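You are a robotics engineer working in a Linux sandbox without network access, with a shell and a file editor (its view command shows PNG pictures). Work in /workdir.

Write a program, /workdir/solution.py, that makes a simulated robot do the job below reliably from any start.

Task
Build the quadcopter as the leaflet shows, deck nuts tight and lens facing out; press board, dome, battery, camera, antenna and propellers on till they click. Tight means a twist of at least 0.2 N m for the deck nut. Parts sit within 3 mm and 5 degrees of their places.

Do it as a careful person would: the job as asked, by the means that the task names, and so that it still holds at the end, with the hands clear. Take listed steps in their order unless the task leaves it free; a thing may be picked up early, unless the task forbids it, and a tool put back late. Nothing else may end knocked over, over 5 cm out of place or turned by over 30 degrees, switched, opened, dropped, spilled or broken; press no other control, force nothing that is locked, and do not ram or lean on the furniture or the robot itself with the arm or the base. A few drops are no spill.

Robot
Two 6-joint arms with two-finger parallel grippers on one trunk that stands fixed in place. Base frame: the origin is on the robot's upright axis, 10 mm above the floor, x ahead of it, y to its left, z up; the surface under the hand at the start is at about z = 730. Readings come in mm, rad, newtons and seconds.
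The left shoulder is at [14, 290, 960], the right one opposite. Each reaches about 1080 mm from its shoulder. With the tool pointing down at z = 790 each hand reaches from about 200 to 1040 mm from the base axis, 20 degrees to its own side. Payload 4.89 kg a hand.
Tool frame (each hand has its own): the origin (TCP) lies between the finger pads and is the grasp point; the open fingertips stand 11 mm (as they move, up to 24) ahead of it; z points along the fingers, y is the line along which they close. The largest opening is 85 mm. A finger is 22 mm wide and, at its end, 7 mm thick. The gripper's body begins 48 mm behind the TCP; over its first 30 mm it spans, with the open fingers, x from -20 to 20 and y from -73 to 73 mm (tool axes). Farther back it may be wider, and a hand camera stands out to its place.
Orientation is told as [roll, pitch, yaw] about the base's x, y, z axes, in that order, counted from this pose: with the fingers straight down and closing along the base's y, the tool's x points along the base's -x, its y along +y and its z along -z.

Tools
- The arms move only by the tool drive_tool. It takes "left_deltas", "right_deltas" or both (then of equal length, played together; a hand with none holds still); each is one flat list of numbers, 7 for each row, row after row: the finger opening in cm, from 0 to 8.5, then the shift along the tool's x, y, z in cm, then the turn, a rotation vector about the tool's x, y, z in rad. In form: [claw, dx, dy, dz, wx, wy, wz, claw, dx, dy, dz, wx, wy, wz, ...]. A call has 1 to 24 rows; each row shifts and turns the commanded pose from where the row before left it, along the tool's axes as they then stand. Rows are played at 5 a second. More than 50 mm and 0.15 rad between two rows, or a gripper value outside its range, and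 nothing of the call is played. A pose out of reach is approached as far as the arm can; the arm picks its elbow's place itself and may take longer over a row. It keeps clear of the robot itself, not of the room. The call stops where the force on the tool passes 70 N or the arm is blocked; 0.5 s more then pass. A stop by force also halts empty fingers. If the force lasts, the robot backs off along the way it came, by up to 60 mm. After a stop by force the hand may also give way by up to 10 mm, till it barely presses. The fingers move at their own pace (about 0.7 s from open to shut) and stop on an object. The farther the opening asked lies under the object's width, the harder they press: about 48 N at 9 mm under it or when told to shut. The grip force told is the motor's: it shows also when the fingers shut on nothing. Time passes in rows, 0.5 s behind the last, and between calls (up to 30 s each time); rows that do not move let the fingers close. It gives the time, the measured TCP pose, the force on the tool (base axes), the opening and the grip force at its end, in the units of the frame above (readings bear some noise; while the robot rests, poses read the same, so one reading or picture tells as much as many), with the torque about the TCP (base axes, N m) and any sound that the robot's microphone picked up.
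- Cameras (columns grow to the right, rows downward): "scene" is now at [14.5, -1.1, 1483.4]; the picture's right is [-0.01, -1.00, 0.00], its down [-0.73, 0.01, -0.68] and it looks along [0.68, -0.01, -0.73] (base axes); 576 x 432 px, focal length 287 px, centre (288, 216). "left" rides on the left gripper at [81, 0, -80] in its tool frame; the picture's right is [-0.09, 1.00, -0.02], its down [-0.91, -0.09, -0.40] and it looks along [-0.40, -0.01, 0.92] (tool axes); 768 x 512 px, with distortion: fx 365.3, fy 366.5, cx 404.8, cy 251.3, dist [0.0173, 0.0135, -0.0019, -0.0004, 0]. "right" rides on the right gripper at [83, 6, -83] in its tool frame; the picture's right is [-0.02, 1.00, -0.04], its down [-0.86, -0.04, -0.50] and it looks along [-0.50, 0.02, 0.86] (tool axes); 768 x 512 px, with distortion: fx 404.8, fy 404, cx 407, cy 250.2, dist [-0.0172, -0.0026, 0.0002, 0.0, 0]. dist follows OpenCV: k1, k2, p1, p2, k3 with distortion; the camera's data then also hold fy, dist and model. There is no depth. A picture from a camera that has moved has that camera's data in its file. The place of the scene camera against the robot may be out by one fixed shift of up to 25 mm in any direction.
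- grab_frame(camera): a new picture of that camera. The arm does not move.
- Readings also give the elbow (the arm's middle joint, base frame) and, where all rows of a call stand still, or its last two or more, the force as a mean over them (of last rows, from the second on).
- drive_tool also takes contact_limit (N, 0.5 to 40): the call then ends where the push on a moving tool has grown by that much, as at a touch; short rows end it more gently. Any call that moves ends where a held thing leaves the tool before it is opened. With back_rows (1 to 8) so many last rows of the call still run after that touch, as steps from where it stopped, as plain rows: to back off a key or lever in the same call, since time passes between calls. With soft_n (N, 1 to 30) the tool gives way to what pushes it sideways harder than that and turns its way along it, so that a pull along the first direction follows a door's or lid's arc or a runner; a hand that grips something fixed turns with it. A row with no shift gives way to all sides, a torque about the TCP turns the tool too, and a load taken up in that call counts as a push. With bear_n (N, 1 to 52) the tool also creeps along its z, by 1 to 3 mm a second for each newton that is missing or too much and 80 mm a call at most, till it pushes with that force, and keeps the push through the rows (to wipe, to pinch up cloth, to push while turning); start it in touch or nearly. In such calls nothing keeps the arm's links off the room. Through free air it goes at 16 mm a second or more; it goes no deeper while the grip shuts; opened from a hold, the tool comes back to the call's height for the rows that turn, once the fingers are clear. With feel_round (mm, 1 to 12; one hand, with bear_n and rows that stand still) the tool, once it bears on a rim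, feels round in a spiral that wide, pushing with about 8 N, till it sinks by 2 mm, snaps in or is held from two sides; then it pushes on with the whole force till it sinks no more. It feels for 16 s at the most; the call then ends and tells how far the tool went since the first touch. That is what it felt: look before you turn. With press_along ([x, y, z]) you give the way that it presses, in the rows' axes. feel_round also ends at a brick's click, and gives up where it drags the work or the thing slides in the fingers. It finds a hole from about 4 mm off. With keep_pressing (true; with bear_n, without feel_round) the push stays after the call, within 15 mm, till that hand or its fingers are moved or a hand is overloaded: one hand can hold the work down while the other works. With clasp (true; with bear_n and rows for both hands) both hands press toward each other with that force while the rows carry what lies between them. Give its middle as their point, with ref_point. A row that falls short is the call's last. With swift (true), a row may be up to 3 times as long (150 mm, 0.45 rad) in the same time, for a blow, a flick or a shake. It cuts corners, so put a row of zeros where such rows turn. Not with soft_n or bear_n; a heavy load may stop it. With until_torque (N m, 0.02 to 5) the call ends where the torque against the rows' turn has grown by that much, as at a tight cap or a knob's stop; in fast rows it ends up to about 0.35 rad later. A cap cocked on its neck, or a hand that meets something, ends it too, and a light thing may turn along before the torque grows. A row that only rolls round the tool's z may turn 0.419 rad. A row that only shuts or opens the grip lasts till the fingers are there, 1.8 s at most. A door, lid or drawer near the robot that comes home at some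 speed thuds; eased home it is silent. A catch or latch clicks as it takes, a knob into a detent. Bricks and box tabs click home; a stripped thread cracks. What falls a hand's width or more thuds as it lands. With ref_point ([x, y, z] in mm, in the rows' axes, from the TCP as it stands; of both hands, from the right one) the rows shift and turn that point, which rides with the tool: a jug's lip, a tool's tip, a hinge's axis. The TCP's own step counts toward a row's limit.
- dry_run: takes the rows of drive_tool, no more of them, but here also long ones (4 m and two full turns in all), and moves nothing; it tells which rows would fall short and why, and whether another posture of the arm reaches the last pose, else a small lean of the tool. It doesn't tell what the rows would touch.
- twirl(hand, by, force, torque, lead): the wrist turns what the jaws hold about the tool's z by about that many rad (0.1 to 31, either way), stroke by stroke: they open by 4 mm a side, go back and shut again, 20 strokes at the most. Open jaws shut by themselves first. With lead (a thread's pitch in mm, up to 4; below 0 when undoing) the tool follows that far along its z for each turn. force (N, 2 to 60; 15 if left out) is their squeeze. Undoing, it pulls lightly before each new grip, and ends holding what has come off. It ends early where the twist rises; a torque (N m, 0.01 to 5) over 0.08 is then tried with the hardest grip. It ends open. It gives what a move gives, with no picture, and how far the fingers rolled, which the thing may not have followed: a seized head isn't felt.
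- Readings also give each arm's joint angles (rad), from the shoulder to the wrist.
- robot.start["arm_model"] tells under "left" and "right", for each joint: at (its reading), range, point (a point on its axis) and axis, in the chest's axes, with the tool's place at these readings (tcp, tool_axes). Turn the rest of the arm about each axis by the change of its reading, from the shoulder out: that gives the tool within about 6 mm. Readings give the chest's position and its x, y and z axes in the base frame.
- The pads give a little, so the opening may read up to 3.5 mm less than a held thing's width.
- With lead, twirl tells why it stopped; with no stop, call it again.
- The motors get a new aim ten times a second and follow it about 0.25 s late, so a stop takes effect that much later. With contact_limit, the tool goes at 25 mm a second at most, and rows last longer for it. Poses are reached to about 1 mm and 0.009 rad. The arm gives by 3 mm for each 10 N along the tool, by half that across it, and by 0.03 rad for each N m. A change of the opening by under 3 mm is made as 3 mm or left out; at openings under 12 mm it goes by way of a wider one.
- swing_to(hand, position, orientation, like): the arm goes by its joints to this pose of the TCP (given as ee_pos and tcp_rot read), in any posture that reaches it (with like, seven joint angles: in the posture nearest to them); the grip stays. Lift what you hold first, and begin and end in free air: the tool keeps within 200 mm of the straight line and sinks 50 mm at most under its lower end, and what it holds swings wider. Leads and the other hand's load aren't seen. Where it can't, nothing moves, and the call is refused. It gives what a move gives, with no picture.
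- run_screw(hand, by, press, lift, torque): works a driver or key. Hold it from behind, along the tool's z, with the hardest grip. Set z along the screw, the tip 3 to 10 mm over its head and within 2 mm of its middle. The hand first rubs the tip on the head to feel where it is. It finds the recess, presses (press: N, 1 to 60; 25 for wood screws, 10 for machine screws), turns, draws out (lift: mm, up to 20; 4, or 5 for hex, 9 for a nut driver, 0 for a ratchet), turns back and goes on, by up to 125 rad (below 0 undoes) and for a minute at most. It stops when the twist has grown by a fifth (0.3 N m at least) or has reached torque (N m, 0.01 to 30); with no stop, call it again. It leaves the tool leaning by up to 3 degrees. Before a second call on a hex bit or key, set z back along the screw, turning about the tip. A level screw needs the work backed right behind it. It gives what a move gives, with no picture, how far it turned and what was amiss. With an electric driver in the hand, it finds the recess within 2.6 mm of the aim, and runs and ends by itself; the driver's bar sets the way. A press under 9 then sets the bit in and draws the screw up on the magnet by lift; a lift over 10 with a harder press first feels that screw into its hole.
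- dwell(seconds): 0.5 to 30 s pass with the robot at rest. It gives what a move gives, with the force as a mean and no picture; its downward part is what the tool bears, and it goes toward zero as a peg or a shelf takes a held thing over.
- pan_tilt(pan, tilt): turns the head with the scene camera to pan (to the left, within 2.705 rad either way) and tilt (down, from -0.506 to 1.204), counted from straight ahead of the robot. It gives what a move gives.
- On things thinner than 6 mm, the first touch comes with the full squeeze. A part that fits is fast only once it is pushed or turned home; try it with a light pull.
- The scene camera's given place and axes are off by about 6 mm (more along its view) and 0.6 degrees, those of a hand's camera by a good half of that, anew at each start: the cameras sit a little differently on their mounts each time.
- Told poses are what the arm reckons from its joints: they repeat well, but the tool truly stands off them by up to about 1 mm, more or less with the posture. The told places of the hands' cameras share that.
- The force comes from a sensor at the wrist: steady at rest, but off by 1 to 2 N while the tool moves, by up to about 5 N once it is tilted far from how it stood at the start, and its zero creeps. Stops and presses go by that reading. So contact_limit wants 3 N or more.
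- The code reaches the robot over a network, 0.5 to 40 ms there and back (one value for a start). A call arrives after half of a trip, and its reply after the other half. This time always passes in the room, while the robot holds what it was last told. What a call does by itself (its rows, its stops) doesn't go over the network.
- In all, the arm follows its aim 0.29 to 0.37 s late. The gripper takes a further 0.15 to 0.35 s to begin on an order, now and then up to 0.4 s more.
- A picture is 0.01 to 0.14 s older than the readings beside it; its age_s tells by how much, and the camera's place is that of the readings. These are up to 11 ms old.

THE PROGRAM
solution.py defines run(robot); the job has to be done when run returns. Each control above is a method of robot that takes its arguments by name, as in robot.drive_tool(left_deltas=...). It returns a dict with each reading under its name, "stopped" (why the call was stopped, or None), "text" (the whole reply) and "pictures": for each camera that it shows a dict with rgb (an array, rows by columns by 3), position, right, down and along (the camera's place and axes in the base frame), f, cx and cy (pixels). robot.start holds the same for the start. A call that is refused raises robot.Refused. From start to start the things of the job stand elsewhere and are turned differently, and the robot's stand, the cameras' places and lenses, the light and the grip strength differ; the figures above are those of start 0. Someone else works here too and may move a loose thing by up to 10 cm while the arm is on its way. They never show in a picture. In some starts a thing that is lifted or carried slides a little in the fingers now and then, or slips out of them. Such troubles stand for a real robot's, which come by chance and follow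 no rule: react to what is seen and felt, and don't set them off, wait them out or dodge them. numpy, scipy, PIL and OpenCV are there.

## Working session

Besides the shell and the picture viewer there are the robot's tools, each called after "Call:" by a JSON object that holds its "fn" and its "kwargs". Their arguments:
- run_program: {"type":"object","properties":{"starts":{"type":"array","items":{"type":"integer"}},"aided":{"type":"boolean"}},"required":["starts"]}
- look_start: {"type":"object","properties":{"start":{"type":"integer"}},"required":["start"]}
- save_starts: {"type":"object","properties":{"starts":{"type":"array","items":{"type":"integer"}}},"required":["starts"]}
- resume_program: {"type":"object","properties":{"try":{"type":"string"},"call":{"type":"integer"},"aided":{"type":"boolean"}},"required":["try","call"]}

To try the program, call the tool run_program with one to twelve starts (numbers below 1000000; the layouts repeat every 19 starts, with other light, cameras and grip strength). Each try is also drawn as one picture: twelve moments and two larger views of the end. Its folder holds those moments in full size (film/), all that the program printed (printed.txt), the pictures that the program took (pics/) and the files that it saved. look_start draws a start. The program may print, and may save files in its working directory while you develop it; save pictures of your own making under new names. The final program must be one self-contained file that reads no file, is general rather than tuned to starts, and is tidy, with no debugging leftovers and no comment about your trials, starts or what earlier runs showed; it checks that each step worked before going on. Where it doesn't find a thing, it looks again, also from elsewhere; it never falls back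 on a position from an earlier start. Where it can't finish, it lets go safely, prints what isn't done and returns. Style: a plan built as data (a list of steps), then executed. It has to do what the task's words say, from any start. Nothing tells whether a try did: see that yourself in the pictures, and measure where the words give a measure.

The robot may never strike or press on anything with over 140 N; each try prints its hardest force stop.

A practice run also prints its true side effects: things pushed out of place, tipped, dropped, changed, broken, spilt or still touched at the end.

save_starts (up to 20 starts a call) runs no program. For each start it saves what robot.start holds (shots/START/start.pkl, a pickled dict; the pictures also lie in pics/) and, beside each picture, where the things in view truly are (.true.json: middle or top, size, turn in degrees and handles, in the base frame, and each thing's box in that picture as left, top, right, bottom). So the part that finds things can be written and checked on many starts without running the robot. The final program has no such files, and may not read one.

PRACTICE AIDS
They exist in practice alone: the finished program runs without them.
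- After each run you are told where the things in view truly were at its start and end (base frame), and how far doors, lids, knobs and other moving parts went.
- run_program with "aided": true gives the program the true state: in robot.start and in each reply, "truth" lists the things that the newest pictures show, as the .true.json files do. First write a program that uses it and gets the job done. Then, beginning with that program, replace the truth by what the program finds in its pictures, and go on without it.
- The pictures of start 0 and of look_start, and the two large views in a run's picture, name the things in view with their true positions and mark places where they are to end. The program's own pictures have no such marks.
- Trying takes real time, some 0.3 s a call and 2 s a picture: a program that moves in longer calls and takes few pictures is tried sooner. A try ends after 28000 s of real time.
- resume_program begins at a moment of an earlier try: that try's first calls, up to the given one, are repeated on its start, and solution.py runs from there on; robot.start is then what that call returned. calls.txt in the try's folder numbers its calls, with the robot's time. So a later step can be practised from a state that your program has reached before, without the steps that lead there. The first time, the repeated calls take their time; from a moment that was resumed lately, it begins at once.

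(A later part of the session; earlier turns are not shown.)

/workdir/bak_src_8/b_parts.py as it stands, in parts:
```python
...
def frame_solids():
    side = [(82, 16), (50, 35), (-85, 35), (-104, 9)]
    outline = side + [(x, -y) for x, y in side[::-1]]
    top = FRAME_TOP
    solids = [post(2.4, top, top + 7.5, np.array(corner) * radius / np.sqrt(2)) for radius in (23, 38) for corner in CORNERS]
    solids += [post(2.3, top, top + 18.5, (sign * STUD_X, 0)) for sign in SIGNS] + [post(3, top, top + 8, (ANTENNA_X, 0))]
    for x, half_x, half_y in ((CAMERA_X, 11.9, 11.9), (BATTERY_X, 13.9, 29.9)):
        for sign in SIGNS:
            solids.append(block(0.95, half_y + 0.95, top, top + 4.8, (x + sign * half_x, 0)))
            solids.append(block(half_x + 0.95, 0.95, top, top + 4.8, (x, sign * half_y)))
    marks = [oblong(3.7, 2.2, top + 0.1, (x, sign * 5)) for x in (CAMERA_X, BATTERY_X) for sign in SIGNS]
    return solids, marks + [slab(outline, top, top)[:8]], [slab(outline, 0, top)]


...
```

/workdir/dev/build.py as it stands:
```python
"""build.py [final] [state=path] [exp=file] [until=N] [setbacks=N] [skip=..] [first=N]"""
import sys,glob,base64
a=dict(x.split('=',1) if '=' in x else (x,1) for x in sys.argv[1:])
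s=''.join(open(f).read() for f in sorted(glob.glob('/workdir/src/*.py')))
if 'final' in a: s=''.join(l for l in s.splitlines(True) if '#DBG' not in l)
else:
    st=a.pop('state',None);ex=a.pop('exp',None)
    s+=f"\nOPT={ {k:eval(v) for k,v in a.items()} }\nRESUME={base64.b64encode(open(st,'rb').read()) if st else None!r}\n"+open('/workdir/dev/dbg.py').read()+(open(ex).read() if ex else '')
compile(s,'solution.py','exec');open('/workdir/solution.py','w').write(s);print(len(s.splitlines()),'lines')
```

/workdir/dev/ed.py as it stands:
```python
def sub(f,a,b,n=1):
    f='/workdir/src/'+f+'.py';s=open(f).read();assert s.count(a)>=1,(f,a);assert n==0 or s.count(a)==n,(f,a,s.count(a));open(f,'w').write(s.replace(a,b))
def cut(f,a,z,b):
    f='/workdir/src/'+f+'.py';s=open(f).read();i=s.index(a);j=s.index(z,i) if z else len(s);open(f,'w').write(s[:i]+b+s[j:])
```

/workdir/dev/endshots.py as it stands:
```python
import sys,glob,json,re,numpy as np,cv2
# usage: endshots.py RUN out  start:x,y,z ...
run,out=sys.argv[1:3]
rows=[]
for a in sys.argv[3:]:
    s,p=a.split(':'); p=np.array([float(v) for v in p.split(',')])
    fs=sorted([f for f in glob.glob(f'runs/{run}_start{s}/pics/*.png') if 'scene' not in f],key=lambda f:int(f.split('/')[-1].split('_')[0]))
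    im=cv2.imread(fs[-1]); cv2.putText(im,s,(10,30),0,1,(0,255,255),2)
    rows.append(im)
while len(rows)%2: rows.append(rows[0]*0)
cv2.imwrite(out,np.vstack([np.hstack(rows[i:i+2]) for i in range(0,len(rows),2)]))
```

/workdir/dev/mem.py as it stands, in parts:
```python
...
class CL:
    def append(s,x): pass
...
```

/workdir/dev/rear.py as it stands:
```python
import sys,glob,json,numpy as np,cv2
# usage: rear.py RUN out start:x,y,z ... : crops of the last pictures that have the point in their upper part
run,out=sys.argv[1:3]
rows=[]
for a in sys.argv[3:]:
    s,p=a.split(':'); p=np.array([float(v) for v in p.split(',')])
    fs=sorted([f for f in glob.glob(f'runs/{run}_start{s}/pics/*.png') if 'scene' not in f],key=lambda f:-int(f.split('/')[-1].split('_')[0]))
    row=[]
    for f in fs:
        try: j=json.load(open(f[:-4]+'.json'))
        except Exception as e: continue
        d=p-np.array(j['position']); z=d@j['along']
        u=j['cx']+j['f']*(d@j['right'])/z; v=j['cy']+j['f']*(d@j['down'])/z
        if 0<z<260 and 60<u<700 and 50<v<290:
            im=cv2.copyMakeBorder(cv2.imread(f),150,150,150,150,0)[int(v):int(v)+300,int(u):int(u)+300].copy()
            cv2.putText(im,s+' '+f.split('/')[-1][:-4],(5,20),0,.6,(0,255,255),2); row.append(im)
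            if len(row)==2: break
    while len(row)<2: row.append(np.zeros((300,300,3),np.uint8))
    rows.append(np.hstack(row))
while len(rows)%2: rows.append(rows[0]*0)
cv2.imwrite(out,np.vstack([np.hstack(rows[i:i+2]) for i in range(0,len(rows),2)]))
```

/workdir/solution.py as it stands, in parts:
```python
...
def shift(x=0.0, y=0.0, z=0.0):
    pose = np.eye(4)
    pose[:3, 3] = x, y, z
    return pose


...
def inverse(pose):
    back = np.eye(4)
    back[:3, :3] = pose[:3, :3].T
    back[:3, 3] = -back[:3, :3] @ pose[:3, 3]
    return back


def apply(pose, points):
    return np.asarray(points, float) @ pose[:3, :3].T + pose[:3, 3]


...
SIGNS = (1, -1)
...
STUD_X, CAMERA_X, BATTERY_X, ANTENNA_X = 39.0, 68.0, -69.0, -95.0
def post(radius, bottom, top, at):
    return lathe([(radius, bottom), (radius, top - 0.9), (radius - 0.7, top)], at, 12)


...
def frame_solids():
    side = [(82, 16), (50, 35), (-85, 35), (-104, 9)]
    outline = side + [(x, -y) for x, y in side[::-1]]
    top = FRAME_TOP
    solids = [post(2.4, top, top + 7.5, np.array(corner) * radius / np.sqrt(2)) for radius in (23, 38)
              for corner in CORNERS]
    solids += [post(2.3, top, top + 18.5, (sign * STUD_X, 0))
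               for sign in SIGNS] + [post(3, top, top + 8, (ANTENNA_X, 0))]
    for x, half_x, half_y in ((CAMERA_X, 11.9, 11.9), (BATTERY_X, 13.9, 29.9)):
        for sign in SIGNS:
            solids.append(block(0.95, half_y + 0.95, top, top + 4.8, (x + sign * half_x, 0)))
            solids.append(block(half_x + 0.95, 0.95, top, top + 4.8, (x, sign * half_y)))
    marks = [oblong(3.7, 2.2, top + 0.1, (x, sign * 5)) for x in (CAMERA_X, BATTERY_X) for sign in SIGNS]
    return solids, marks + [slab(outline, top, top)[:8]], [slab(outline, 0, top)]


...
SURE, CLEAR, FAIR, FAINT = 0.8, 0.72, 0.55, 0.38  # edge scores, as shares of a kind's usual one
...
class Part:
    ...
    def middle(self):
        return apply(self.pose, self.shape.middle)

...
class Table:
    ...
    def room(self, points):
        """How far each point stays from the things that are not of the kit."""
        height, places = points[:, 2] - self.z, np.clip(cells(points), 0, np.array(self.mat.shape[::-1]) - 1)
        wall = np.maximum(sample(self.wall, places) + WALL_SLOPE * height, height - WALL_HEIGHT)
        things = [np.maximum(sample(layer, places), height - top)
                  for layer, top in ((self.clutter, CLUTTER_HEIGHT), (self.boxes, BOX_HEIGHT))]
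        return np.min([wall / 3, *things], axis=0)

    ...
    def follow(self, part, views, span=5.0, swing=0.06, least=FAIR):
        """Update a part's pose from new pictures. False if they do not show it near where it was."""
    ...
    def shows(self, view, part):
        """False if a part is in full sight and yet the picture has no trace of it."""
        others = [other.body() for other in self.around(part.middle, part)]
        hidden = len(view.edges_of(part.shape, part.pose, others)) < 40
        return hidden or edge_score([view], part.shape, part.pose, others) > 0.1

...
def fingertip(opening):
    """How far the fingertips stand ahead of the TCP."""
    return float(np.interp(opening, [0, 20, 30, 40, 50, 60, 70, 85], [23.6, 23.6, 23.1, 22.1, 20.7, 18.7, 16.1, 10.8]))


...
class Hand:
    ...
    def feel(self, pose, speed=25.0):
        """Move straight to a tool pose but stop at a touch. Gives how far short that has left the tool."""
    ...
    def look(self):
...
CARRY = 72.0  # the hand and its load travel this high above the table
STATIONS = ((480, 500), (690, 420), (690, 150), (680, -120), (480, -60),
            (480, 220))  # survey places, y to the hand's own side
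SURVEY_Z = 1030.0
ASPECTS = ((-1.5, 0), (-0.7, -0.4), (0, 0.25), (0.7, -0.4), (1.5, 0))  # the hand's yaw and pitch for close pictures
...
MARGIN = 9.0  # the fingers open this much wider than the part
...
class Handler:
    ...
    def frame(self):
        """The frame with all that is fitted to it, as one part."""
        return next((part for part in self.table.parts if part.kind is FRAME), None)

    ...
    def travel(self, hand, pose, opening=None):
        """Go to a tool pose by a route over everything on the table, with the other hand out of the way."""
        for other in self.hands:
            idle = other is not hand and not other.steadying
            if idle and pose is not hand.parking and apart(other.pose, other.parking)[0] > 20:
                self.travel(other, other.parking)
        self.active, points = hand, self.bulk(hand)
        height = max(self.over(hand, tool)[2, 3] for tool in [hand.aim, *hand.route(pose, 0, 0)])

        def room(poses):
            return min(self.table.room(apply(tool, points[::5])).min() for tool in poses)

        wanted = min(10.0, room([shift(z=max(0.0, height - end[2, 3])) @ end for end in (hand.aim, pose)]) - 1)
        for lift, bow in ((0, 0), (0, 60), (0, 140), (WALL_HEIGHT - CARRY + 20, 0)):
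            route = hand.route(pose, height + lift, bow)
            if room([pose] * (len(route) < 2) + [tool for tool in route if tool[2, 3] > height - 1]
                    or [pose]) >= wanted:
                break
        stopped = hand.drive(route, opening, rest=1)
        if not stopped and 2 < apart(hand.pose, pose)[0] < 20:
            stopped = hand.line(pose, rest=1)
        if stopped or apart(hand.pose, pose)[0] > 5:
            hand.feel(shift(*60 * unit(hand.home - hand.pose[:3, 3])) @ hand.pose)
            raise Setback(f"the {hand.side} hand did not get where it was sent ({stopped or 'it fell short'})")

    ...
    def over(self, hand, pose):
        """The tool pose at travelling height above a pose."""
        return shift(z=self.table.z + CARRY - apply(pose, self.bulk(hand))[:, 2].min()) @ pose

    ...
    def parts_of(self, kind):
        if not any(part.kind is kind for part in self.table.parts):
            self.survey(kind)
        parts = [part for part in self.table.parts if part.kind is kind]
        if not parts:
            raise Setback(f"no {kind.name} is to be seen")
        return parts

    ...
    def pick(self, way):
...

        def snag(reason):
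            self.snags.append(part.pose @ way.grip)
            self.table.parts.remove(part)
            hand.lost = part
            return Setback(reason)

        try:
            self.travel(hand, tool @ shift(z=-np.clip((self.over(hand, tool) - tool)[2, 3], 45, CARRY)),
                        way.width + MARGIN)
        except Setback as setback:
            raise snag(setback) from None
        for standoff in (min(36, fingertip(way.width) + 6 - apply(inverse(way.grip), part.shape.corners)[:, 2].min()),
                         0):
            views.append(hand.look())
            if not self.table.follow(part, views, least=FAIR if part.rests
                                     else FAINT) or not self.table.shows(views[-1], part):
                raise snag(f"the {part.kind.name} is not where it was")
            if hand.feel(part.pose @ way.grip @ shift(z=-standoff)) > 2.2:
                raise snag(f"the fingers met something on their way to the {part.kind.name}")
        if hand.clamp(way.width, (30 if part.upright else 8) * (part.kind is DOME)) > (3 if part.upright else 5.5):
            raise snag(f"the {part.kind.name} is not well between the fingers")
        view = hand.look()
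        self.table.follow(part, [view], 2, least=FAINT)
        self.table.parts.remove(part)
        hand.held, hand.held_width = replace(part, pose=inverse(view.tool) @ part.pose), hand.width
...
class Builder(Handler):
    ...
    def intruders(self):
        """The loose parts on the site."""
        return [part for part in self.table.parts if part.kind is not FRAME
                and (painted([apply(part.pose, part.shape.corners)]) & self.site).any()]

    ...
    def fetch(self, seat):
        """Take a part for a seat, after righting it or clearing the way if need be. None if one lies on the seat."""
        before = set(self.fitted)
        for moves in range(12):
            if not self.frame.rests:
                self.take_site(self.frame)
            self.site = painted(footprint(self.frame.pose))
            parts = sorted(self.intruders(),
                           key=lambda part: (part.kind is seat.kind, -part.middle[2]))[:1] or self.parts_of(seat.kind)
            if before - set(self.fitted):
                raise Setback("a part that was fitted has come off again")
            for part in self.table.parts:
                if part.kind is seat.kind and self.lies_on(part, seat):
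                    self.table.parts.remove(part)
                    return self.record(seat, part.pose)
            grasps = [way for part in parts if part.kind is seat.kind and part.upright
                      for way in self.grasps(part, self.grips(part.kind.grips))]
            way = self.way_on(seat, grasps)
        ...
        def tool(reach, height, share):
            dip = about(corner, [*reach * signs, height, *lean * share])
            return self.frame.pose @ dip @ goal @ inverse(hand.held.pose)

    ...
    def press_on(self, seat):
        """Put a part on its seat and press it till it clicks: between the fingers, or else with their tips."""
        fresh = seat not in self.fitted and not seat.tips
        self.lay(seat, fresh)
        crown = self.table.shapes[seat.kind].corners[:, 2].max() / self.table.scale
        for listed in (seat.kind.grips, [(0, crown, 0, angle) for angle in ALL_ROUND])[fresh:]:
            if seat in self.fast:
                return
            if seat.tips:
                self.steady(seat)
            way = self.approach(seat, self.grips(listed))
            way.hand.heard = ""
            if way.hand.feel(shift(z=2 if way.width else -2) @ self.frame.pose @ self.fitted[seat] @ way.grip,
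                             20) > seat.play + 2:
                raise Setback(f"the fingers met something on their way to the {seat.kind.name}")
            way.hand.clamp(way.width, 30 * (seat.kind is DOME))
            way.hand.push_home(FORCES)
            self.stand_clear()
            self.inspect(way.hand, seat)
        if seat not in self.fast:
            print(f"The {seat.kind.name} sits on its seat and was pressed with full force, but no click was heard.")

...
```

```bash
cd /workdir && python - <<'E'
import sys;sys.path.insert(0,'dev')
from ed import *
cut('g_handle','        try:\n            self.travel(hand, tool @ shift(z=-np.clip','                raise snag(f"the {part.kind.name} is not where it was")','''        far = np.clip((self.over(hand, tool) - tool)[2, 3], 45, CARRY)
        near = min(36, fingertip(way.width) + 6 - apply(inverse(way.grip), part.shape.corners)[:, 2].min())
        try:
            self.travel(hand, tool @ shift(z=-far), way.width + MARGIN)
        except Setback as setback:
            raise snag(setback) from None
        for standoff in (near, 0):
            views.append(hand.look())
            followed = self.table.follow(part, views, least=FAIR if part.rests else FAINT)
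            if not followed or not self.table.shows(views[-1], part):
''')
sub('b_parts','''    solids += [post(2.3, top, top + 18.5, (sign * STUD_X, 0))
               for sign in SIGNS] + [post(3, top, top + 8, (ANTENNA_X, 0))]
''','''    solids += [post(2.3, top, top + 18.5, (sign * STUD_X, 0)) for sign in SIGNS]
    solids.append(post(3, top, top + 8, (ANTENNA_X, 0)))
''')
sub('g_handle','''STATIONS = ((480, 500), (690, 420), (690, 150), (680, -120), (480, -60),
            (480, 220))  # survey places, y to the hand's own side
''','''# The places from which a hand surveys the table, with y to its own side
STATIONS = ((480, 500), (690, 420), (690, 150), (680, -120), (480, -60), (480, 220))
''')
sub('g_handle','''            if room([pose] * (len(route) < 2) + [tool for tool in route if tool[2, 3] > height - 1]
                    or [pose]) >= wanted:
''','''            if room([tool for tool in route if tool[2, 3] > height - 1] or [pose]) >= wanted:
''')
sub('h_build','''            if way.hand.feel(shift(z=2 if way.width else -2) @ self.frame.pose @ self.fitted[seat] @ way.grip,
                             20) > seat.play + 2:
''','''            tool = shift(z=2 if way.width else -2) @ self.frame.pose @ self.fitted[seat] @ way.grip
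            if way.hand.feel(tool, 20) > seat.play + 2:
''')
sub('h_build','''            parts = sorted(self.intruders(),
                           key=lambda part: (part.kind is seat.kind, -part.middle[2]))[:1] or self.parts_of(seat.kind)
''','''            intruders = sorted(self.intruders(), key=lambda part: (part.kind is seat.kind, -part.middle[2]))
            parts = intruders[:1] or self.parts_of(seat.kind)
''')
E
python dev/wrap.py; python dev/build.py final && awk 'length>120' solution.py | wc -l && grep -c -i -E 'dbg|OPT\b|truth|pickle|open\(|imwrite' solution.py; python -c "import solution; print('ok')"; diff solution_final_v1.py solution.py | grep '^>' | cut -c1-130; cp solution.py solution_final_v2.py; cp -r src bak_src_11
```

```text
2410 lines
0
0
ok
>     solids += [post(2.3, top, top + 18.5, (sign * STUD_X, 0)) for sign in SIGNS]
>     solids.append(post(3, top, top + 8, (ANTENNA_X, 0)))
> # The places from which a hand surveys the table, with y to its own side
> STATIONS = ((480, 500), (690, 420), (690, 150), (680, -120), (480, -60), (480, 220))
>             if room([tool for tool in route if tool[2, 3] > height - 1] or [pose]) >= wanted:
>             cost += 1.5 * (part.kind is PLATE and width < 50)  # its low boss gives a poor hold
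>         far = np.clip((self.over(hand, tool) - tool)[2, 3], 45, CARRY)
>         near = min(36, fingertip(way.width) + 6 - apply(inverse(way.grip), part.shape.corners)[:, 2].min())
>             self.travel(hand, tool @ shift(z=-far), way.width + MARGIN)
>         for standoff in (near, 0):
>             followed = self.table.follow(part, views, least=FAIR if part.rests else FAINT)
>             if not followed or not self.table.shows(views[-1], part):
>             if not hand.held and hand.opening <= max(0.0, hand.width - 2):
>         shape, others = self.table.shapes[seat.kind if seat else FRAME], self.bodies(seat)
>         pose = self.frame.pose @ self.fitted.get(seat, np.eye(4))
>         telling = [view for view in views if len(view.edges_of(shape, pose, others)) > 60]
>         return refine(telling, shape, pose, RESTING, reaches, others)
>             self.frame.pose = self.locate([view], seat.host) @ inverse(self.fitted[seat.host])
>             intruders = sorted(self.intruders(), key=lambda part: (part.kind is seat.kind, -part.middle[2]))
>             parts = intruders[:1] or self.parts_of(seat.kind)
>             tool = shift(z=2 if way.width else -2) @ self.frame.pose @ self.fitted[seat] @ way.grip
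>             if way.hand.feel(tool, 20) > seat.play + 2:
```

Call:
{"fn": "run_program", "kwargs": {"starts": [185,186,187,178,171,180]}}

```text
start 185: the program ran to its end; ended at 1566 s after 880 calls; force stops 0; side effects: none; picture: runs/061_start185/film.png
truly, at the start (base frame, mm): quadcopter frame middle [639.0, 107.0, 760.0], turned -92.0 degrees; red motor arm middle [718.0, 549.0, 761.0], turned -71.0 degrees; yellow motor arm middle [616.0, 297.0, 761.0], turned 4.0 degrees; red motor arm middle [698.0, 425.0, 761.0], turned 14.0 degrees; yellow motor arm middle [678.0, 227.0, 761.0], turned -40.0 degrees; deck plate middle [482.0, 260.0, 759.0], turned 138.0 degrees; deck nut middle [835.0, 199.0, 751.0], turned 52.0 degrees; deck nut middle [768.0, 22.0, 751.0], turned 101.0 degrees; flight board middle [788.0, 90.0, 749.0], turned -41.0 degrees; clear dome middle [600.0, -97.0, 761.0], turned 133.0 degrees; flight battery middle [847.0, 15.0, 754.0], turned -94.0 degrees; flight camera middle [810.0, -105.0, 755.0], turned 108.0 degrees; stub antenna middle [721.0, -141.0, 751.0], turned -1.0 degrees; red propeller middle [748.0, -288.0, 752.0], turned 26.0 degrees; yellow propeller middle [524.0, 74.0, 752.0], turned 135.0 degrees; red propeller middle [826.0, -206.0, 752.0], turned 35.0 degrees
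truly, at the end (base frame, mm): quadcopter frame middle [624.0, 65.0, 760.0], turned -4.0 degrees; red motor arm middle [572.0, 9.0, 767.0], turned -138.0 degrees; yellow motor arm middle [669.0, 2.0, 767.0], turned -49.0 degrees; red motor arm middle [676.0, 100.0, 767.0], turned 41.0 degrees; yellow motor arm middle [578.0, 107.0, 767.0], turned 131.0 degrees; deck plate middle [624.0, 54.0, 773.0], turned -4.0 degrees; deck nut middle [621.0, 16.0, 777.0], turned -98.0 degrees; deck nut middle [626.0, 93.0, 777.0], turned 174.0 degrees; clear dome middle [624.0, 54.0, 787.0], turned 99.0 degrees; flight battery middle [629.0, 123.0, 768.0], turned -4.0 degrees; flight camera middle [618.0, -17.0, 769.0], turned -3.0 degrees; stub antenna middle [630.0, 148.0, 775.0], turned -3.0 degrees; red propeller middle [542.0, -18.0, 790.0], turned 42.0 degrees; yellow propeller middle [695.0, -27.0, 790.0], turned 132.0 degrees; red propeller middle [706.0, 125.0, 790.0], turned 41.0 degrees; yellow propeller middle [552.0, 137.0, 790.0], turned -48.0 degrees
Setback: the deck nut has slipped out of the fingers

start 186: the program ran to its end; ended at 2036 s after 1039 calls; force stops 0; side effects: none; picture: runs/061_start186/film.png
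truly, at the start (base frame, mm): quadcopter frame middle [651.0, -75.0, 753.0], turned 96.0 degrees; red motor arm middle [610.0, 72.0, 754.0], turned 40.0 degrees; yellow motor arm middle [476.0, 4.0, 754.0], turned 139.0 degrees; red motor arm middle [749.0, 1.0, 754.0], turned -36.0 degrees; yellow motor arm middle [502.0, 171.0, 754.0], turned -95.0 degrees; deck plate middle [796.0, 140.0, 755.0], turned -178.0 degrees; deck nut middle [587.0, -415.0, 744.0], turned 5.0 degrees; flight board middle [757.0, 326.0, 742.0], turned 162.0 degrees; clear dome middle [558.0, -157.0, 754.0], turned 50.0 degrees; flight battery middle [466.0, -321.0, 747.0], turned 14.0 degrees; flight camera middle [592.0, -274.0, 748.0], turned -179.0 degrees; stub antenna middle [472.0, -159.0, 744.0], turned -15.0 degrees; red propeller middle [689.0, -500.0, 745.0], turned -79.0 degrees; yellow propeller middle [695.0, -198.0, 745.0], turned 167.0 degrees; red propeller middle [747.0, -311.0, 745.0], turned -122.0 degrees; yellow propeller middle [472.0, -108.0, 745.0], turned 174.0 degrees
truly, at the end (base frame, mm): quadcopter frame middle [654.0, -36.0, 753.0], turned 148.0 degrees; red motor arm middle [591.0, -43.0, 760.0], turned -166.0 degrees; yellow motor arm middle [644.0, 41.0, 760.0], turned 102.0 degrees; red motor arm middle [727.0, -11.0, 760.0], turned 13.0 degrees; yellow motor arm middle [675.0, -94.0, 760.0], turned -77.0 degrees; deck plate middle [659.0, -26.0, 766.0], turned 148.0 degrees; deck nut middle [639.0, -60.0, 770.0], turned 89.0 degrees; deck nut middle [680.0, 7.0, 770.0], turned 151.0 degrees; clear dome middle [659.0, -26.0, 780.0], turned 14.0 degrees; flight battery middle [623.0, -85.0, 761.0], turned -32.0 degrees; flight camera middle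 [697.0, 35.0, 762.0], turned 149.0 degrees; stub antenna middle [610.0, -107.0, 768.0], turned 24.0 degrees; red propeller middle [553.0, -53.0, 783.0], turned -166.0 degrees; yellow propeller middle [636.0, 80.0, 783.0], turned -78.0 degrees; red propeller middle [766.0, -1.0, 783.0], turned -167.0 degrees; yellow propeller middle [684.0, -133.0, 783.0], turned 103.0 degrees
Setback: the yellow arm has slipped out of the fingers
Setback: the yellow arm is not well between the fingers
Setback: the yellow arm is not well between the fingers

start 187: the program ran to its end; ended at 1621 s after 940 calls; force stops 0; side effects: none; picture: runs/061_start187/film.png
truly, at the start (base frame, mm): quadcopter frame middle [480.0, -20.0, 747.0], turned 163.0 degrees; red motor arm middle [610.0, -85.0, 748.0], turned 2.0 degrees; yellow motor arm middle [563.0, 338.0, 748.0], turned -9.0 degrees; red motor arm middle [479.0, 148.0, 748.0], turned 96.0 degrees; yellow motor arm middle [727.0, 189.0, 748.0], turned -17.0 degrees; deck plate middle [739.0, -251.0, 739.0], turned 38.0 degrees; deck nut middle [476.0, -395.0, 739.0], turned -23.0 degrees; deck nut middle [770.0, 276.0, 739.0], turned 161.0 degrees; flight board middle [610.0, 249.0, 737.0], turned 178.0 degrees; clear dome middle [407.0, -252.0, 748.0], turned 125.0 degrees; flight battery middle [553.0, -440.0, 742.0], turned 5.0 degrees; flight camera middle [501.0, -442.0, 742.0], turned -173.0 degrees; stub antenna middle [674.0, -447.0, 739.0], turned 84.0 degrees; red propeller middle [611.0, -270.0, 740.0], turned 135.0 degrees; yellow propeller middle [525.0, -189.0, 740.0], turned -36.0 degrees; red propeller middle [625.0, -445.0, 740.0], turned -116.0 degrees
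truly, at the end (base frame, mm): quadcopter frame middle [535.0, -61.0, 747.0], turned 165.0 degrees; red motor arm middle [482.0, -83.0, 754.0], turned -150.0 degrees; yellow motor arm middle [569.0, -108.0, 754.0], turned -61.0 degrees; red motor arm middle [594.0, -19.0, 754.0], turned 30.0 degrees; yellow motor arm middle [506.0, 5.0, 754.0], turned 120.0 degrees; deck plate middle [538.0, -51.0, 759.0], turned 165.0 degrees; deck nut middle [547.0, -16.0, 763.0], turned -168.0 degrees; deck nut middle [528.0, -86.0, 764.0], turned -124.0 degrees; clear dome middle [538.0, -51.0, 773.0], turned 168.0 degrees; flight battery middle [521.0, -113.0, 755.0], turned -15.0 degrees; flight camera middle [556.0, 14.0, 756.0], turned 165.0 degrees; stub antenna middle [515.0, -136.0, 761.0], turned 102.0 degrees; red propeller middle [449.0, -101.0, 775.0], turned 29.0 degrees; yellow propeller middle [587.0, -140.0, 775.0], turned -61.0 degrees; red propeller middle [626.0, 0.0, 775.0], turned -150.0 degrees; yellow propeller middle [488.0, 38.0, 775.0], turned -60.0 degrees

start 178: the program ran to its end; ended at 1563 s after 929 calls; force stops 0; side effects: none; picture: runs/061_start178/film.png
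truly, at the start (base frame, mm): quadcopter frame middle [606.0, -12.0, 762.0], turned -69.0 degrees; red motor arm middle [614.0, 192.0, 763.0], turned -72.0 degrees; yellow motor arm middle [422.0, 258.0, 763.0], turned -70.0 degrees; red motor arm middle [548.0, 55.0, 763.0], turned -147.0 degrees; yellow motor arm middle [647.0, -164.0, 763.0], turned 11.0 degrees; deck plate middle [533.0, 220.0, 754.0], turned -1.0 degrees; deck nut middle [641.0, 274.0, 753.0], turned -47.0 degrees; deck nut middle [696.0, -210.0, 753.0], turned -119.0 degrees; flight board middle [508.0, -246.0, 752.0], turned 58.0 degrees; clear dome middle [818.0, -73.0, 763.0], turned -162.0 degrees; flight battery middle [764.0, -146.0, 756.0], turned -36.0 degrees; flight camera middle [709.0, -253.0, 757.0], turned -75.0 degrees; stub antenna middle [590.0, 363.0, 753.0], turned 111.0 degrees; red propeller middle [588.0, -251.0, 754.0], turned 49.0 degrees; yellow propeller middle [726.0, -361.0, 754.0], turned -44.0 degrees; red propeller middle [619.0, -349.0, 754.0], turned 174.0 degrees
truly, at the end (base frame, mm): quadcopter frame middle [586.0, -5.0, 762.0], turned -18.0 degrees; red motor arm middle [641.0, 17.0, 768.0], turned 28.0 degrees; yellow motor arm middle [552.0, 44.0, 768.0], turned 118.0 degrees; red motor arm middle [524.0, -46.0, 768.0], turned -152.0 degrees; yellow motor arm middle [614.0, -74.0, 768.0], turned -62.0 degrees; deck plate middle [583.0, -15.0, 774.0], turned 162.0 degrees; deck nut middle [572.0, -50.0, 778.0], turned 70.0 degrees; deck nut middle [594.0, 21.0, 779.0], turned -120.0 degrees; clear dome middle [583.0, -15.0, 788.0], turned 110.0 degrees; flight battery middle [603.0, 48.0, 770.0], turned -18.0 degrees; flight camera middle [562.0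, -80.0, 770.0], turned -18.0 degrees; stub antenna middle [610.0, 72.0, 776.0], turned -3.0 degrees; red propeller middle [675.0, 35.0, 791.0], turned -152.0 degrees; yellow propeller middle [534.0, 78.0, 791.0], turned 118.0 degrees; red propeller middle [490.0, -63.0, 790.0], turned -152.0 degrees; yellow propeller middle [631.0, -107.0, 790.0], turned -62.0 degrees

start 171: the program ran to its end; ended at 1647 s after 917 calls; force stops 0; side effects: none; picture: runs/061_start171/film.png
truly, at the start (base frame, mm): quadcopter frame middle [844.0, -77.0, 746.0], turned 83.0 degrees; red motor arm middle [693.0, 378.0, 747.0], turned 64.0 degrees; yellow motor arm middle [677.0, 30.0, 747.0], turned -20.0 degrees; red motor arm middle [770.0, 56.0, 747.0], turned -91.0 degrees; yellow motor arm middle [547.0, 12.0, 747.0], turned 92.0 degrees; deck plate middle [676.0, -112.0, 738.0], turned -135.0 degrees; deck nut middle [885.0, 273.0, 737.0], turned -125.0 degrees; deck nut middle [650.0, 262.0, 737.0], turned 72.0 degrees; flight board middle [847.0, 103.0, 736.0], turned -124.0 degrees; clear dome middle [572.0, -195.0, 747.0], turned -22.0 degrees; flight battery middle [741.0, -334.0, 741.0], turned 108.0 degrees; flight camera middle [778.0, -211.0, 741.0], turned -100.0 degrees; stub antenna middle [632.0, -422.0, 737.0], turned 111.0 degrees; red propeller middle [513.0, -283.0, 738.0], turned -89.0 degrees; yellow propeller middle [680.0, -250.0, 738.0], turned -25.0 degrees; red propeller middle [837.0, -304.0, 738.0], turned -93.0 degrees
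truly, at the end (base frame, mm): quadcopter frame middle [700.0, 10.0, 746.0], turned -5.0 degrees; red motor arm middle [647.0, -44.0, 753.0], turned -140.0 degrees; yellow motor arm middle [743.0, -53.0, 753.0], turned -50.0 degrees; red motor arm middle [751.0, 44.0, 753.0], turned 40.0 degrees; yellow motor arm middle [656.0, 52.0, 753.0], turned 129.0 degrees; deck plate middle [699.0, -1.0, 759.0], turned 175.0 degrees; deck nut middle [702.0, 38.0, 763.0], turned 50.0 degrees; deck nut middle [696.0, -38.0, 763.0], turned -8.0 degrees; clear dome middle [699.0, -1.0, 773.0], turned -35.0 degrees; flight battery middle [705.0, 67.0, 754.0], turned 176.0 degrees; flight camera middle [693.0, -71.0, 755.0], turned -5.0 degrees; stub antenna middle [707.0, 92.0, 761.0], turned -5.0 degrees; red propeller middle [617.0, -69.0, 775.0], turned -140.0 degrees; yellow propeller middle [768.0, -82.0, 775.0], turned -49.0 degrees; red propeller middle [781.0, 69.0, 776.0], turned -140.0 degrees; yellow propeller middle [631.0, 83.0, 776.0], turned 129.0 degrees
Setback: the deck plate is not where it was

start 180: the program ran to its end; ended at 1630 s after 925 calls; force stops 0; side effects: none; picture: runs/061_start180/film.png
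truly, at the start (base frame, mm): quadcopter frame middle [640.0, 156.0, 750.0], turned -86.0 degrees; red motor arm middle [460.0, 233.0, 751.0], turned -66.0 degrees; yellow motor arm middle [553.0, 381.0, 757.0], turned 20.0 degrees; red motor arm middle [652.0, 287.0, 751.0], turned -179.0 degrees; yellow motor arm middle [576.0, 567.0, 751.0], turned -57.0 degrees; deck plate middle [734.0, 421.0, 742.0], turned 179.0 degrees; deck nut middle [572.0, 428.0, 741.0], turned -8.0 degrees; deck nut middle [795.0, -220.0, 741.0], turned 69.0 degrees; flight board middle [798.0, 191.0, 740.0], turned -33.0 degrees; clear dome middle [789.0, -88.0, 751.0], turned 144.0 degrees; flight battery middle [527.0, -92.0, 745.0], turned 26.0 degrees; flight camera middle [590.0, -120.0, 745.0], turned 66.0 degrees; stub antenna middle [623.0, 246.0, 741.0], turned -19.0 degrees; red propeller middle [750.0, -8.0, 743.0], turned -60.0 degrees; yellow propeller middle [711.0, -260.0, 743.0], turned -37.0 degrees; red propeller middle [484.0, 105.0, 743.0], turned 29.0 degrees
truly, at the end (base frame, mm): quadcopter frame middle [625.0, 50.0, 750.0], turned -31.0 degrees; red motor arm middle [685.0, 57.0, 757.0], turned 13.0 degrees; yellow motor arm middle [604.0, 106.0, 757.0], turned 104.0 degrees; red motor arm middle [555.0, 25.0, 757.0], turned -166.0 degrees; yellow motor arm middle [636.0, -25.0, 757.0], turned -77.0 degrees; deck plate middle [620.0, 41.0, 763.0], turned 149.0 degrees; deck nut middle [639.0, 73.0, 767.0], turned -15.0 degrees; clear dome middle [620.0, 41.0, 777.0], turned -157.0 degrees; flight battery middle [654.0, 98.0, 758.0], turned 149.0 degrees; flight camera middle [584.0, -19.0, 759.0], turned -30.0 degrees; stub antenna middle [667.0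, 119.0, 765.0], turned -86.0 degrees; red propeller middle [723.0, 66.0, 779.0], turned 13.0 degrees; yellow propeller middle [595.0, 144.0, 779.0], turned 104.0 degrees; red propeller middle [517.0, 16.0, 779.0], turned -166.0 degrees; yellow propeller middle [645.0, -62.0, 779.0], turned 103.0 degrees; arm rest bar middle [489.0, 393.0, 741.0], turned -78.0 degrees
```

```bash
cd /workdir && cmp solution.py solution_final_v2.py && echo same; python dev/endshots.py 061 /tmp/e.png 185:0,0,0 186:0,0,0 187:0,0,0 178:0,0,0 171:0,0,0 180:0,0,0; python dev/rear.py 061 /tmp/r.png 180:654,98,768; python -c "
import cv2,numpy as np
a=cv2.resize(cv2.imread('/tmp/e.png'),(900,900),interpolation=cv2.INTER_AREA);r=cv2.imread('/tmp/r.png')[:,:300]
cv2.imwrite('/tmp/end061.png',np.hstack([a,np.vstack([r,r*0,r*0])]))"
```

```text
same
```

View /tmp/end061.png

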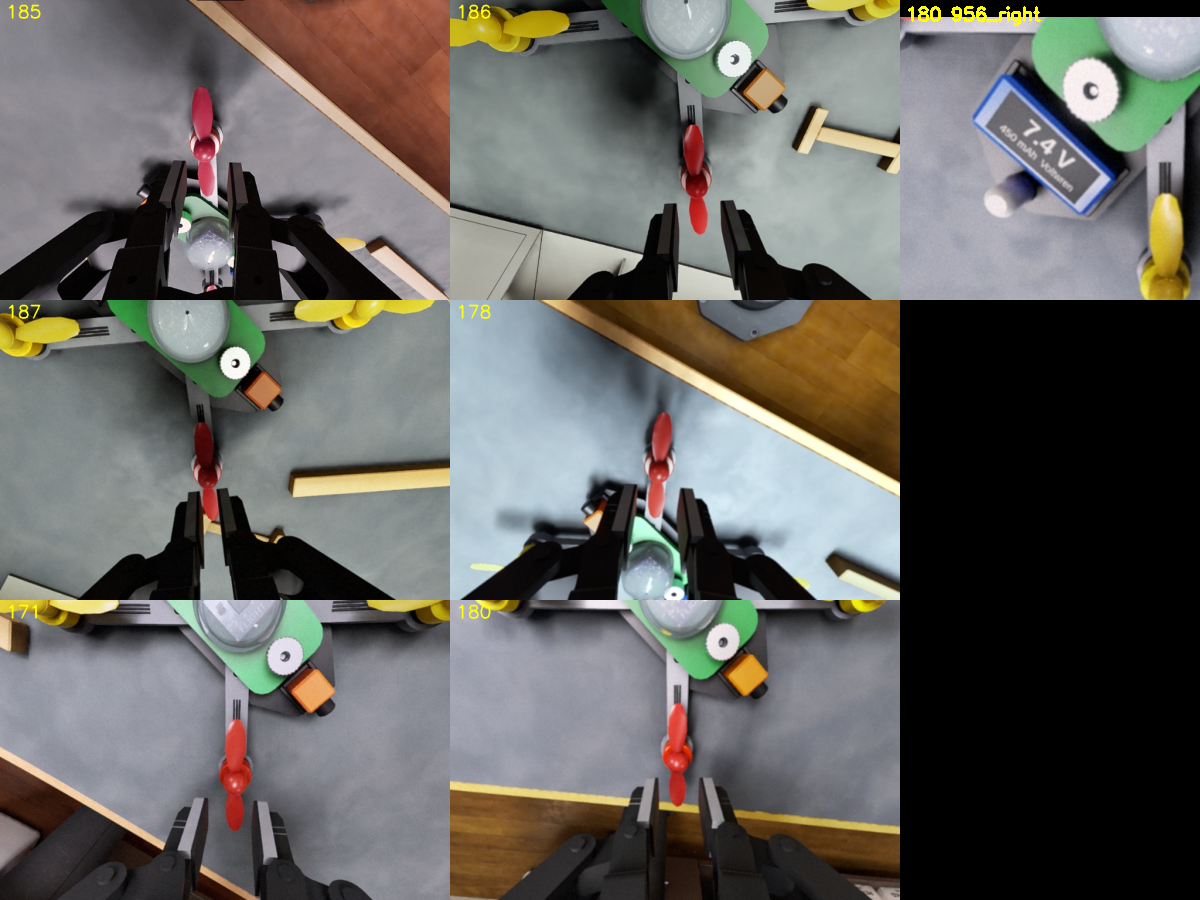

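Call:
{"fn": "run_program", "kwargs": {"starts": [172,173,174,175,181,182]}}

```text
start 172: the program ran to its end; ended at 1628 s after 911 calls; force stops 0; side effects: none; picture: runs/062_start172/film.png
truly, at the start (base frame, mm): quadcopter frame middle [655.0, -160.0, 757.0], turned -99.0 degrees; red motor arm middle [655.0, 181.0, 759.0], turned 169.0 degrees; yellow motor arm middle [849.0, 112.0, 759.0], turned 97.0 degrees; red motor arm middle [526.0, -202.0, 759.0], turned -92.0 degrees; yellow motor arm middle [661.0, 84.0, 759.0], turned -85.0 degrees; deck plate middle [539.0, -61.0, 749.0], turned -160.0 degrees; deck nut middle [505.0, -626.0, 748.0], turned -174.0 degrees; deck nut middle [656.0, -18.0, 748.0], turned -118.0 degrees; flight board middle [724.0, -240.0, 747.0], turned 24.0 degrees; clear dome middle [500.0, -472.0, 758.0], turned -176.0 degrees; flight battery middle [430.0, -501.0, 752.0], turned 5.0 degrees; flight camera middle [529.0, -565.0, 752.0], turned -14.0 degrees; stub antenna middle [849.0, -156.0, 748.0], turned 77.0 degrees; red propeller middle [771.0, -300.0, 750.0], turned -5.0 degrees; yellow propeller middle [681.0, -562.0, 750.0], turned -7.0 degrees; red propeller middle [719.0, -476.0, 750.0], turned -123.0 degrees
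truly, at the end (base frame, mm): quadcopter frame middle [602.0, -149.0, 757.0], turned -160.0 degrees; red motor arm middle [569.0, -202.0, 764.0], turned -115.0 degrees; yellow motor arm middle [661.0, -169.0, 764.0], turned -25.0 degrees; red motor arm middle [627.0, -77.0, 764.0], turned 66.0 degrees; yellow motor arm middle [536.0, -110.0, 764.0], turned 155.0 degrees; deck plate middle [598.0, -140.0, 770.0], turned 20.0 degrees; deck nut middle [611.0, -175.0, 775.0], turned 57.0 degrees; deck nut middle [585.0, -103.0, 775.0], turned -153.0 degrees; clear dome middle [598.0, -140.0, 785.0], turned 174.0 degrees; flight battery middle [621.0, -203.0, 766.0], turned 20.0 degrees; flight camera middle [573.0, -72.0, 766.0], turned -160.0 degrees; stub antenna middle [630.0, -228.0, 772.0], turned -156.0 degrees; red propeller middle [552.0, -238.0, 787.0], turned -115.0 degrees; yellow propeller middle [697.0, -185.0, 787.0], turned -24.0 degrees; red propeller middle [643.0, -40.0, 787.0], turned -114.0 degrees; yellow propeller middle [500.0, -93.0, 787.0], turned -25.0 degrees
Setback: the left hand did not get where it was sent (it fell short)

start 173: the program ran to its end; ended at 2193 s after 1158 calls; force stops 0; side effects: none; picture: runs/062_start173/film.png
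truly, at the start (base frame, mm): quadcopter frame middle [619.0, -103.0, 746.0], turned -76.0 degrees; red motor arm middle [555.0, 371.0, 747.0], turned 15.0 degrees; yellow motor arm middle [749.0, 265.0, 747.0], turned 12.0 degrees; red motor arm middle [504.0, 45.0, 747.0], turned -91.0 degrees; yellow motor arm middle [631.0, 100.0, 747.0], turned -80.0 degrees; deck plate middle [732.0, 37.0, 745.0], turned -119.0 degrees; deck nut middle [802.0, 151.0, 737.0], turned -155.0 degrees; deck nut middle [502.0, -260.0, 737.0], turned 35.0 degrees; flight board middle [734.0, 19.0, 736.0], turned 162.0 degrees; clear dome middle [804.0, -70.0, 747.0], turned 168.0 degrees; flight battery middle [491.0, -190.0, 740.0], turned 63.0 degrees; flight camera middle [485.0, -101.0, 741.0], turned -102.0 degrees; stub antenna middle [658.0, 286.0, 737.0], turned 54.0 degrees; red propeller middle [607.0, -437.0, 738.0], turned -9.0 degrees; yellow propeller middle [609.0, -341.0, 738.0], turned 40.0 degrees; red propeller middle [735.0, -298.0, 738.0], turned -163.0 degrees
truly, at the end (base frame, mm): quadcopter frame middle [640.0, -117.0, 746.0], turned -179.0 degrees; red motor arm middle [594.0, -154.0, 752.0], turned -135.0 degrees; yellow motor arm middle [686.0, -152.0, 752.0], turned -44.0 degrees; red motor arm middle [685.0, -60.0, 752.0], turned 47.0 degrees; yellow motor arm middle [593.0, -61.0, 752.0], turned 135.0 degrees; deck plate middle [639.0, -107.0, 758.0], turned 1.0 degrees; deck nut middle [640.0, -143.0, 762.0], turned 99.0 degrees; deck nut middle [639.0, -70.0, 762.0], turned 42.0 degrees; clear dome middle [639.0, -107.0, 772.0], turned -151.0 degrees; flight battery middle [640.0, -172.0, 754.0], turned 0.0 degrees; flight camera middle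 [639.0, -39.0, 754.0], turned -179.0 degrees; stub antenna middle [640.0, -196.0, 760.0], turned 62.0 degrees; red propeller middle [568.0, -180.0, 774.0], turned -135.0 degrees; yellow propeller middle [567.0, -35.0, 774.0], turned 135.0 degrees; red propeller middle [710.0, -32.0, 774.0], turned -133.0 degrees; yellow propeller middle [713.0, -178.0, 774.0], turned -44.0 degrees
Setback: the board has slipped out of the fingers
Setback: the deck plate has slipped out of the fingers
Setback: the fingers met something on their way to the deck plate
Setback: the fingers met something on their way to the deck plate
Setback: the fingers met something on their way to the deck plate
Setback: the right hand did not get where it was sent (it fell short)

start 174: the program ran to its end; ended at 1445 s after 861 calls; force stops 0; side effects: none; picture: runs/062_start174/film.png
truly, at the start (base frame, mm): quadcopter frame middle [578.0, 87.0, 749.0], turned 84.0 degrees; red motor arm middle [665.0, 511.0, 750.0], turned 145.0 degrees; yellow motor arm middle [667.0, 207.0, 750.0], turned -106.0 degrees; red motor arm middle [760.0, 404.0, 750.0], turned 14.0 degrees; yellow motor arm middle [460.0, 288.0, 750.0], turned -2.0 degrees; deck plate middle [457.0, 159.0, 740.0], turned -179.0 degrees; deck nut middle [621.0, -41.0, 740.0], turned 60.0 degrees; deck nut middle [640.0, -234.0, 740.0], turned -94.0 degrees; flight board middle [821.0, 143.0, 739.0], turned 128.0 degrees; clear dome middle [521.0, -338.0, 749.0], turned 81.0 degrees; flight battery middle [721.0, -291.0, 743.0], turned -18.0 degrees; flight camera middle [526.0, -75.0, 744.0], turned 30.0 degrees; stub antenna middle [472.0, 66.0, 740.0], turned 121.0 degrees; red propeller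 middle [608.0, -112.0, 741.0], turned 90.0 degrees; yellow propeller middle [808.0, -219.0, 741.0], turned 53.0 degrees; red propeller middle [547.0, -251.0, 741.0], turned -35.0 degrees
truly, at the end (base frame, mm): quadcopter frame middle [569.0, 110.0, 749.0], turned 26.0 degrees; red motor arm middle [552.0, 39.0, 755.0], turned -109.0 degrees; yellow motor arm middle [511.0, 122.0, 755.0], turned 161.0 degrees; red motor arm middle [594.0, 163.0, 755.0], turned 71.0 degrees; yellow motor arm middle [634.0, 80.0, 755.0], turned -19.0 degrees; deck plate middle [573.0, 101.0, 761.0], turned 26.0 degrees; deck nut middle [557.0, 134.0, 765.0], turned -154.0 degrees; deck nut middle [589.0, 68.0, 765.0], turned -122.0 degrees; clear dome middle [573.0, 101.0, 774.0], turned 94.0 degrees; flight battery middle [545.0, 159.0, 756.0], turned 26.0 degrees; flight camera middle [603.0, 40.0, 757.0], turned 25.0 degrees; stub antenna middle [534.0, 181.0, 762.0], turned 25.0 degrees; red propeller middle [540.0, 4.0, 777.0], turned -109.0 degrees; yellow propeller middle [670.0, 67.0, 777.0], turned -20.0 degrees; red propeller middle [607.0, 198.0, 777.0], turned 71.0 degrees; yellow propeller middle [476.0, 135.0, 778.0], turned 160.0 degrees
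Setback: the board is not where it was

start 175: the program ran to its end; ended at 5960 s after 2311 calls; force stops 0; side effects: qc antenna on the floor; picture: runs/062_start175/film.png
truly, at the start (base frame, mm): quadcopter frame middle [668.0, 18.0, 754.0], turned -103.0 degrees; red motor arm middle [652.0, 407.0, 755.0], turned -37.0 degrees; yellow motor arm middle [641.0, 264.0, 761.0], turned -5.0 degrees; red motor arm middle [632.0, 205.0, 761.0], turned -9.0 degrees; yellow motor arm middle [554.0, 265.0, 755.0], turned 89.0 degrees; deck plate middle [824.0, 315.0, 746.0], turned -67.0 degrees; deck nut middle [722.0, 128.0, 745.0], turned 170.0 degrees; deck nut middle [858.0, 76.0, 745.0], turned -161.0 degrees; flight board middle [757.0, 100.0, 744.0], turned 92.0 degrees; clear dome middle [879.0, -63.0, 755.0], turned -167.0 degrees; flight battery middle [807.0, -388.0, 749.0], turned -98.0 degrees; flight camera middle [748.0, -140.0, 749.0], turned 147.0 degrees; stub antenna middle [559.0, 153.0, 745.0], turned 118.0 degrees; red propeller middle [796.0, -152.0, 747.0], turned 115.0 degrees; yellow propeller middle [580.0, -381.0, 747.0], turned 3.0 degrees; red propeller middle [743.0, -186.0, 747.0], turned -36.0 degrees
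truly, at the end (base frame, mm): quadcopter frame middle [653.0, -27.0, 754.0], turned -150.0 degrees; red motor arm middle [630.0, -81.0, 760.0], turned -106.0 degrees; yellow motor arm middle [711.0, -36.0, 760.0], turned -15.0 degrees; red motor arm middle [665.0, 45.0, 760.0], turned 75.0 degrees; yellow motor arm middle [585.0, 0.0, 760.0], turned 164.0 degrees; deck plate middle [648.0, -18.0, 766.0], turned -150.0 degrees; deck nut middle [666.0, -50.0, 770.0], turned -171.0 degrees; deck nut middle [630.0, 14.0, 770.0], turned 23.0 degrees; clear dome middle [648.0, -18.0, 780.0], turned 124.0 degrees; flight battery middle [807.0, -388.0, 749.0], turned -98.0 degrees; flight camera middle [748.0, -140.0, 749.0], turned 147.0 degrees; stub antenna middle [471.0, 599.0, 5.0], turned 81.0 degrees; red propeller middle [796.0, -152.0, 747.0], turned 115.0 degrees; yellow propeller middle [580.0, -381.0, 747.0], turned 3.0 degrees; red propeller middle [743.0, -186.0, 747.0], turned -36.0 degrees; yellow propeller middle [808.0, -286.0, 747.0], turned -144.0 degrees
Setback: the antenna has slipped out of the fingers
Setback: no antenna is to be seen
Setback: no antenna is to be seen
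Setback: no antenna is to be seen
Setback: no antenna is to be seen
Setback: no antenna is to be seen
Setback: no antenna is to be seen
Setback: no antenna is to be seen
Setback: no antenna is to be seen
Setback: no antenna is to be seen
Not done: press the antenna on; press the camera on; press the battery on; press the yellow propeller on; press the red propeller on; press the yellow propeller on; press the red propeller on

start 181: the program ran to its end; ended at 1698 s after 998 calls; force stops 0; side effects: none; picture: runs/062_start181/film.png
truly, at the start (base frame, mm): quadcopter frame middle [570.0, -69.0, 759.0], turned 129.0 degrees; red motor arm middle [569.0, 317.0, 760.0], turned -14.0 degrees; yellow motor arm middle [786.0, 101.0, 760.0], turned 33.0 degrees; red motor arm middle [430.0, 47.0, 760.0], turned 60.0 degrees; yellow motor arm middle [418.0, -76.0, 760.0], turned 40.0 degrees; deck plate middle [668.0, 189.0, 750.0], turned 173.0 degrees; deck nut middle [854.0, 169.0, 750.0], turned -103.0 degrees; deck nut middle [533.0, 57.0, 750.0], turned -98.0 degrees; flight board middle [526.0, -255.0, 749.0], turned -68.0 degrees; clear dome middle [656.0, -339.0, 760.0], turned -18.0 degrees; flight battery middle [641.0, -221.0, 753.0], turned 69.0 degrees; flight camera middle [573.0, -297.0, 754.0], turned 128.0 degrees; stub antenna middle [373.0, -378.0, 750.0], turned 3.0 degrees; red propeller middle [436.0, -299.0, 751.0], turned 99.0 degrees; yellow propeller middle [509.0, -174.0, 751.0], turned 127.0 degrees; red propeller middle [443.0, -480.0, 751.0], turned -170.0 degrees
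truly, at the end (base frame, mm): quadcopter frame middle [596.0, -112.0, 759.0], turned 138.0 degrees; red motor arm middle [671.0, -100.0, 766.0], turned 4.0 degrees; yellow motor arm middle [600.0, -36.0, 766.0], turned 93.0 degrees; red motor arm middle [536.0, -109.0, 766.0], turned -176.0 degrees; yellow motor arm middle [608.0, -172.0, 766.0], turned -87.0 degrees; deck plate middle [603.0, -104.0, 772.0], turned -42.0 degrees; deck nut middle [578.0, -132.0, 776.0], turned -96.0 degrees; deck nut middle [629.0, -76.0, 776.0], turned 73.0 degrees; clear dome middle [603.0, -104.0, 786.0], turned 10.0 degrees; flight battery middle [559.0, -154.0, 767.0], turned -42.0 degrees; flight camera middle [650.0, -51.0, 768.0], turned 138.0 degrees; stub antenna middle [542.0, -173.0, 773.0], turned -40.0 degrees; red propeller middle [497.0, -112.0, 788.0], turned 4.0 degrees; yellow propeller middle [610.0, -211.0, 788.0], turned 94.0 degrees; red propeller middle [710.0, -98.0, 788.0], turned -175.0 degrees; yellow propeller middle [598.0, 2.0, 788.0], turned 94.0 degrees
Setback: the yellow propeller is not where it was
Setback: the yellow propeller is not well between the fingers

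start 182: the program ran to its end; ended at 1542 s after 884 calls; force stops 0; side effects: none; picture: runs/062_start182/film.png
truly, at the start (base frame, mm): quadcopter frame middle [776.0, -96.0, 747.0], turned -11.0 degrees; red motor arm middle [644.0, 186.0, 748.0], turned 161.0 degrees; yellow motor arm middle [819.0, 265.0, 748.0], turned 43.0 degrees; red motor arm middle [700.0, 305.0, 748.0], turned 70.0 degrees; yellow motor arm middle [633.0, -107.0, 748.0], turned 98.0 degrees; deck plate middle [789.0, -243.0, 739.0], turned 85.0 degrees; deck nut middle [546.0, -65.0, 738.0], turned 171.0 degrees; deck nut middle [452.0, -524.0, 738.0], turned 15.0 degrees; flight board middle [553.0, -197.0, 737.0], turned 77.0 degrees; clear dome middle [629.0, -227.0, 748.0], turned -70.0 degrees; flight battery middle [823.0, 166.0, 741.0], turned 81.0 degrees; flight camera middle [654.0, -540.0, 742.0], turned -91.0 degrees; stub antenna middle [604.0, -478.0, 738.0], turned 12.0 degrees; red propeller middle [474.0, -67.0, 739.0], turned 54.0 degrees; yellow propeller middle [644.0, -383.0, 739.0], turned -39.0 degrees; red propeller middle [560.0, -318.0, 739.0], turned 72.0 degrees
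truly, at the end (base frame, mm): quadcopter frame middle [634.0, -93.0, 747.0], turned -9.0 degrees; red motor arm middle [578.0, -144.0, 754.0], turned -142.0 degrees; yellow motor arm middle [671.0, -158.0, 754.0], turned -54.0 degrees; red motor arm middle [686.0, -63.0, 754.0], turned 37.0 degrees; yellow motor arm middle [592.0, -49.0, 754.0], turned 126.0 degrees; deck plate middle [632.0, -103.0, 760.0], turned 171.0 degrees; deck nut middle [638.0, -66.0, 764.0], turned -161.0 degrees; deck nut middle [626.0, -141.0, 764.0], turned -163.0 degrees; clear dome middle [632.0, -103.0, 774.0], turned -51.0 degrees; flight battery middle [642.0, -37.0, 755.0], turned 171.0 degrees; flight camera middle [621.0, -173.0, 756.0], turned -10.0 degrees; stub antenna middle [646.0, -13.0, 761.0], turned -66.0 degrees; red propeller middle [547.0, -168.0, 776.0], turned -142.0 degrees; yellow propeller middle [570.0, -17.0, 776.0], turned 126.0 degrees; red propeller middle [717.0, -40.0, 776.0], turned -144.0 degrees; yellow propeller middle [694.0, -189.0, 776.0], turned 126.0 degrees
```

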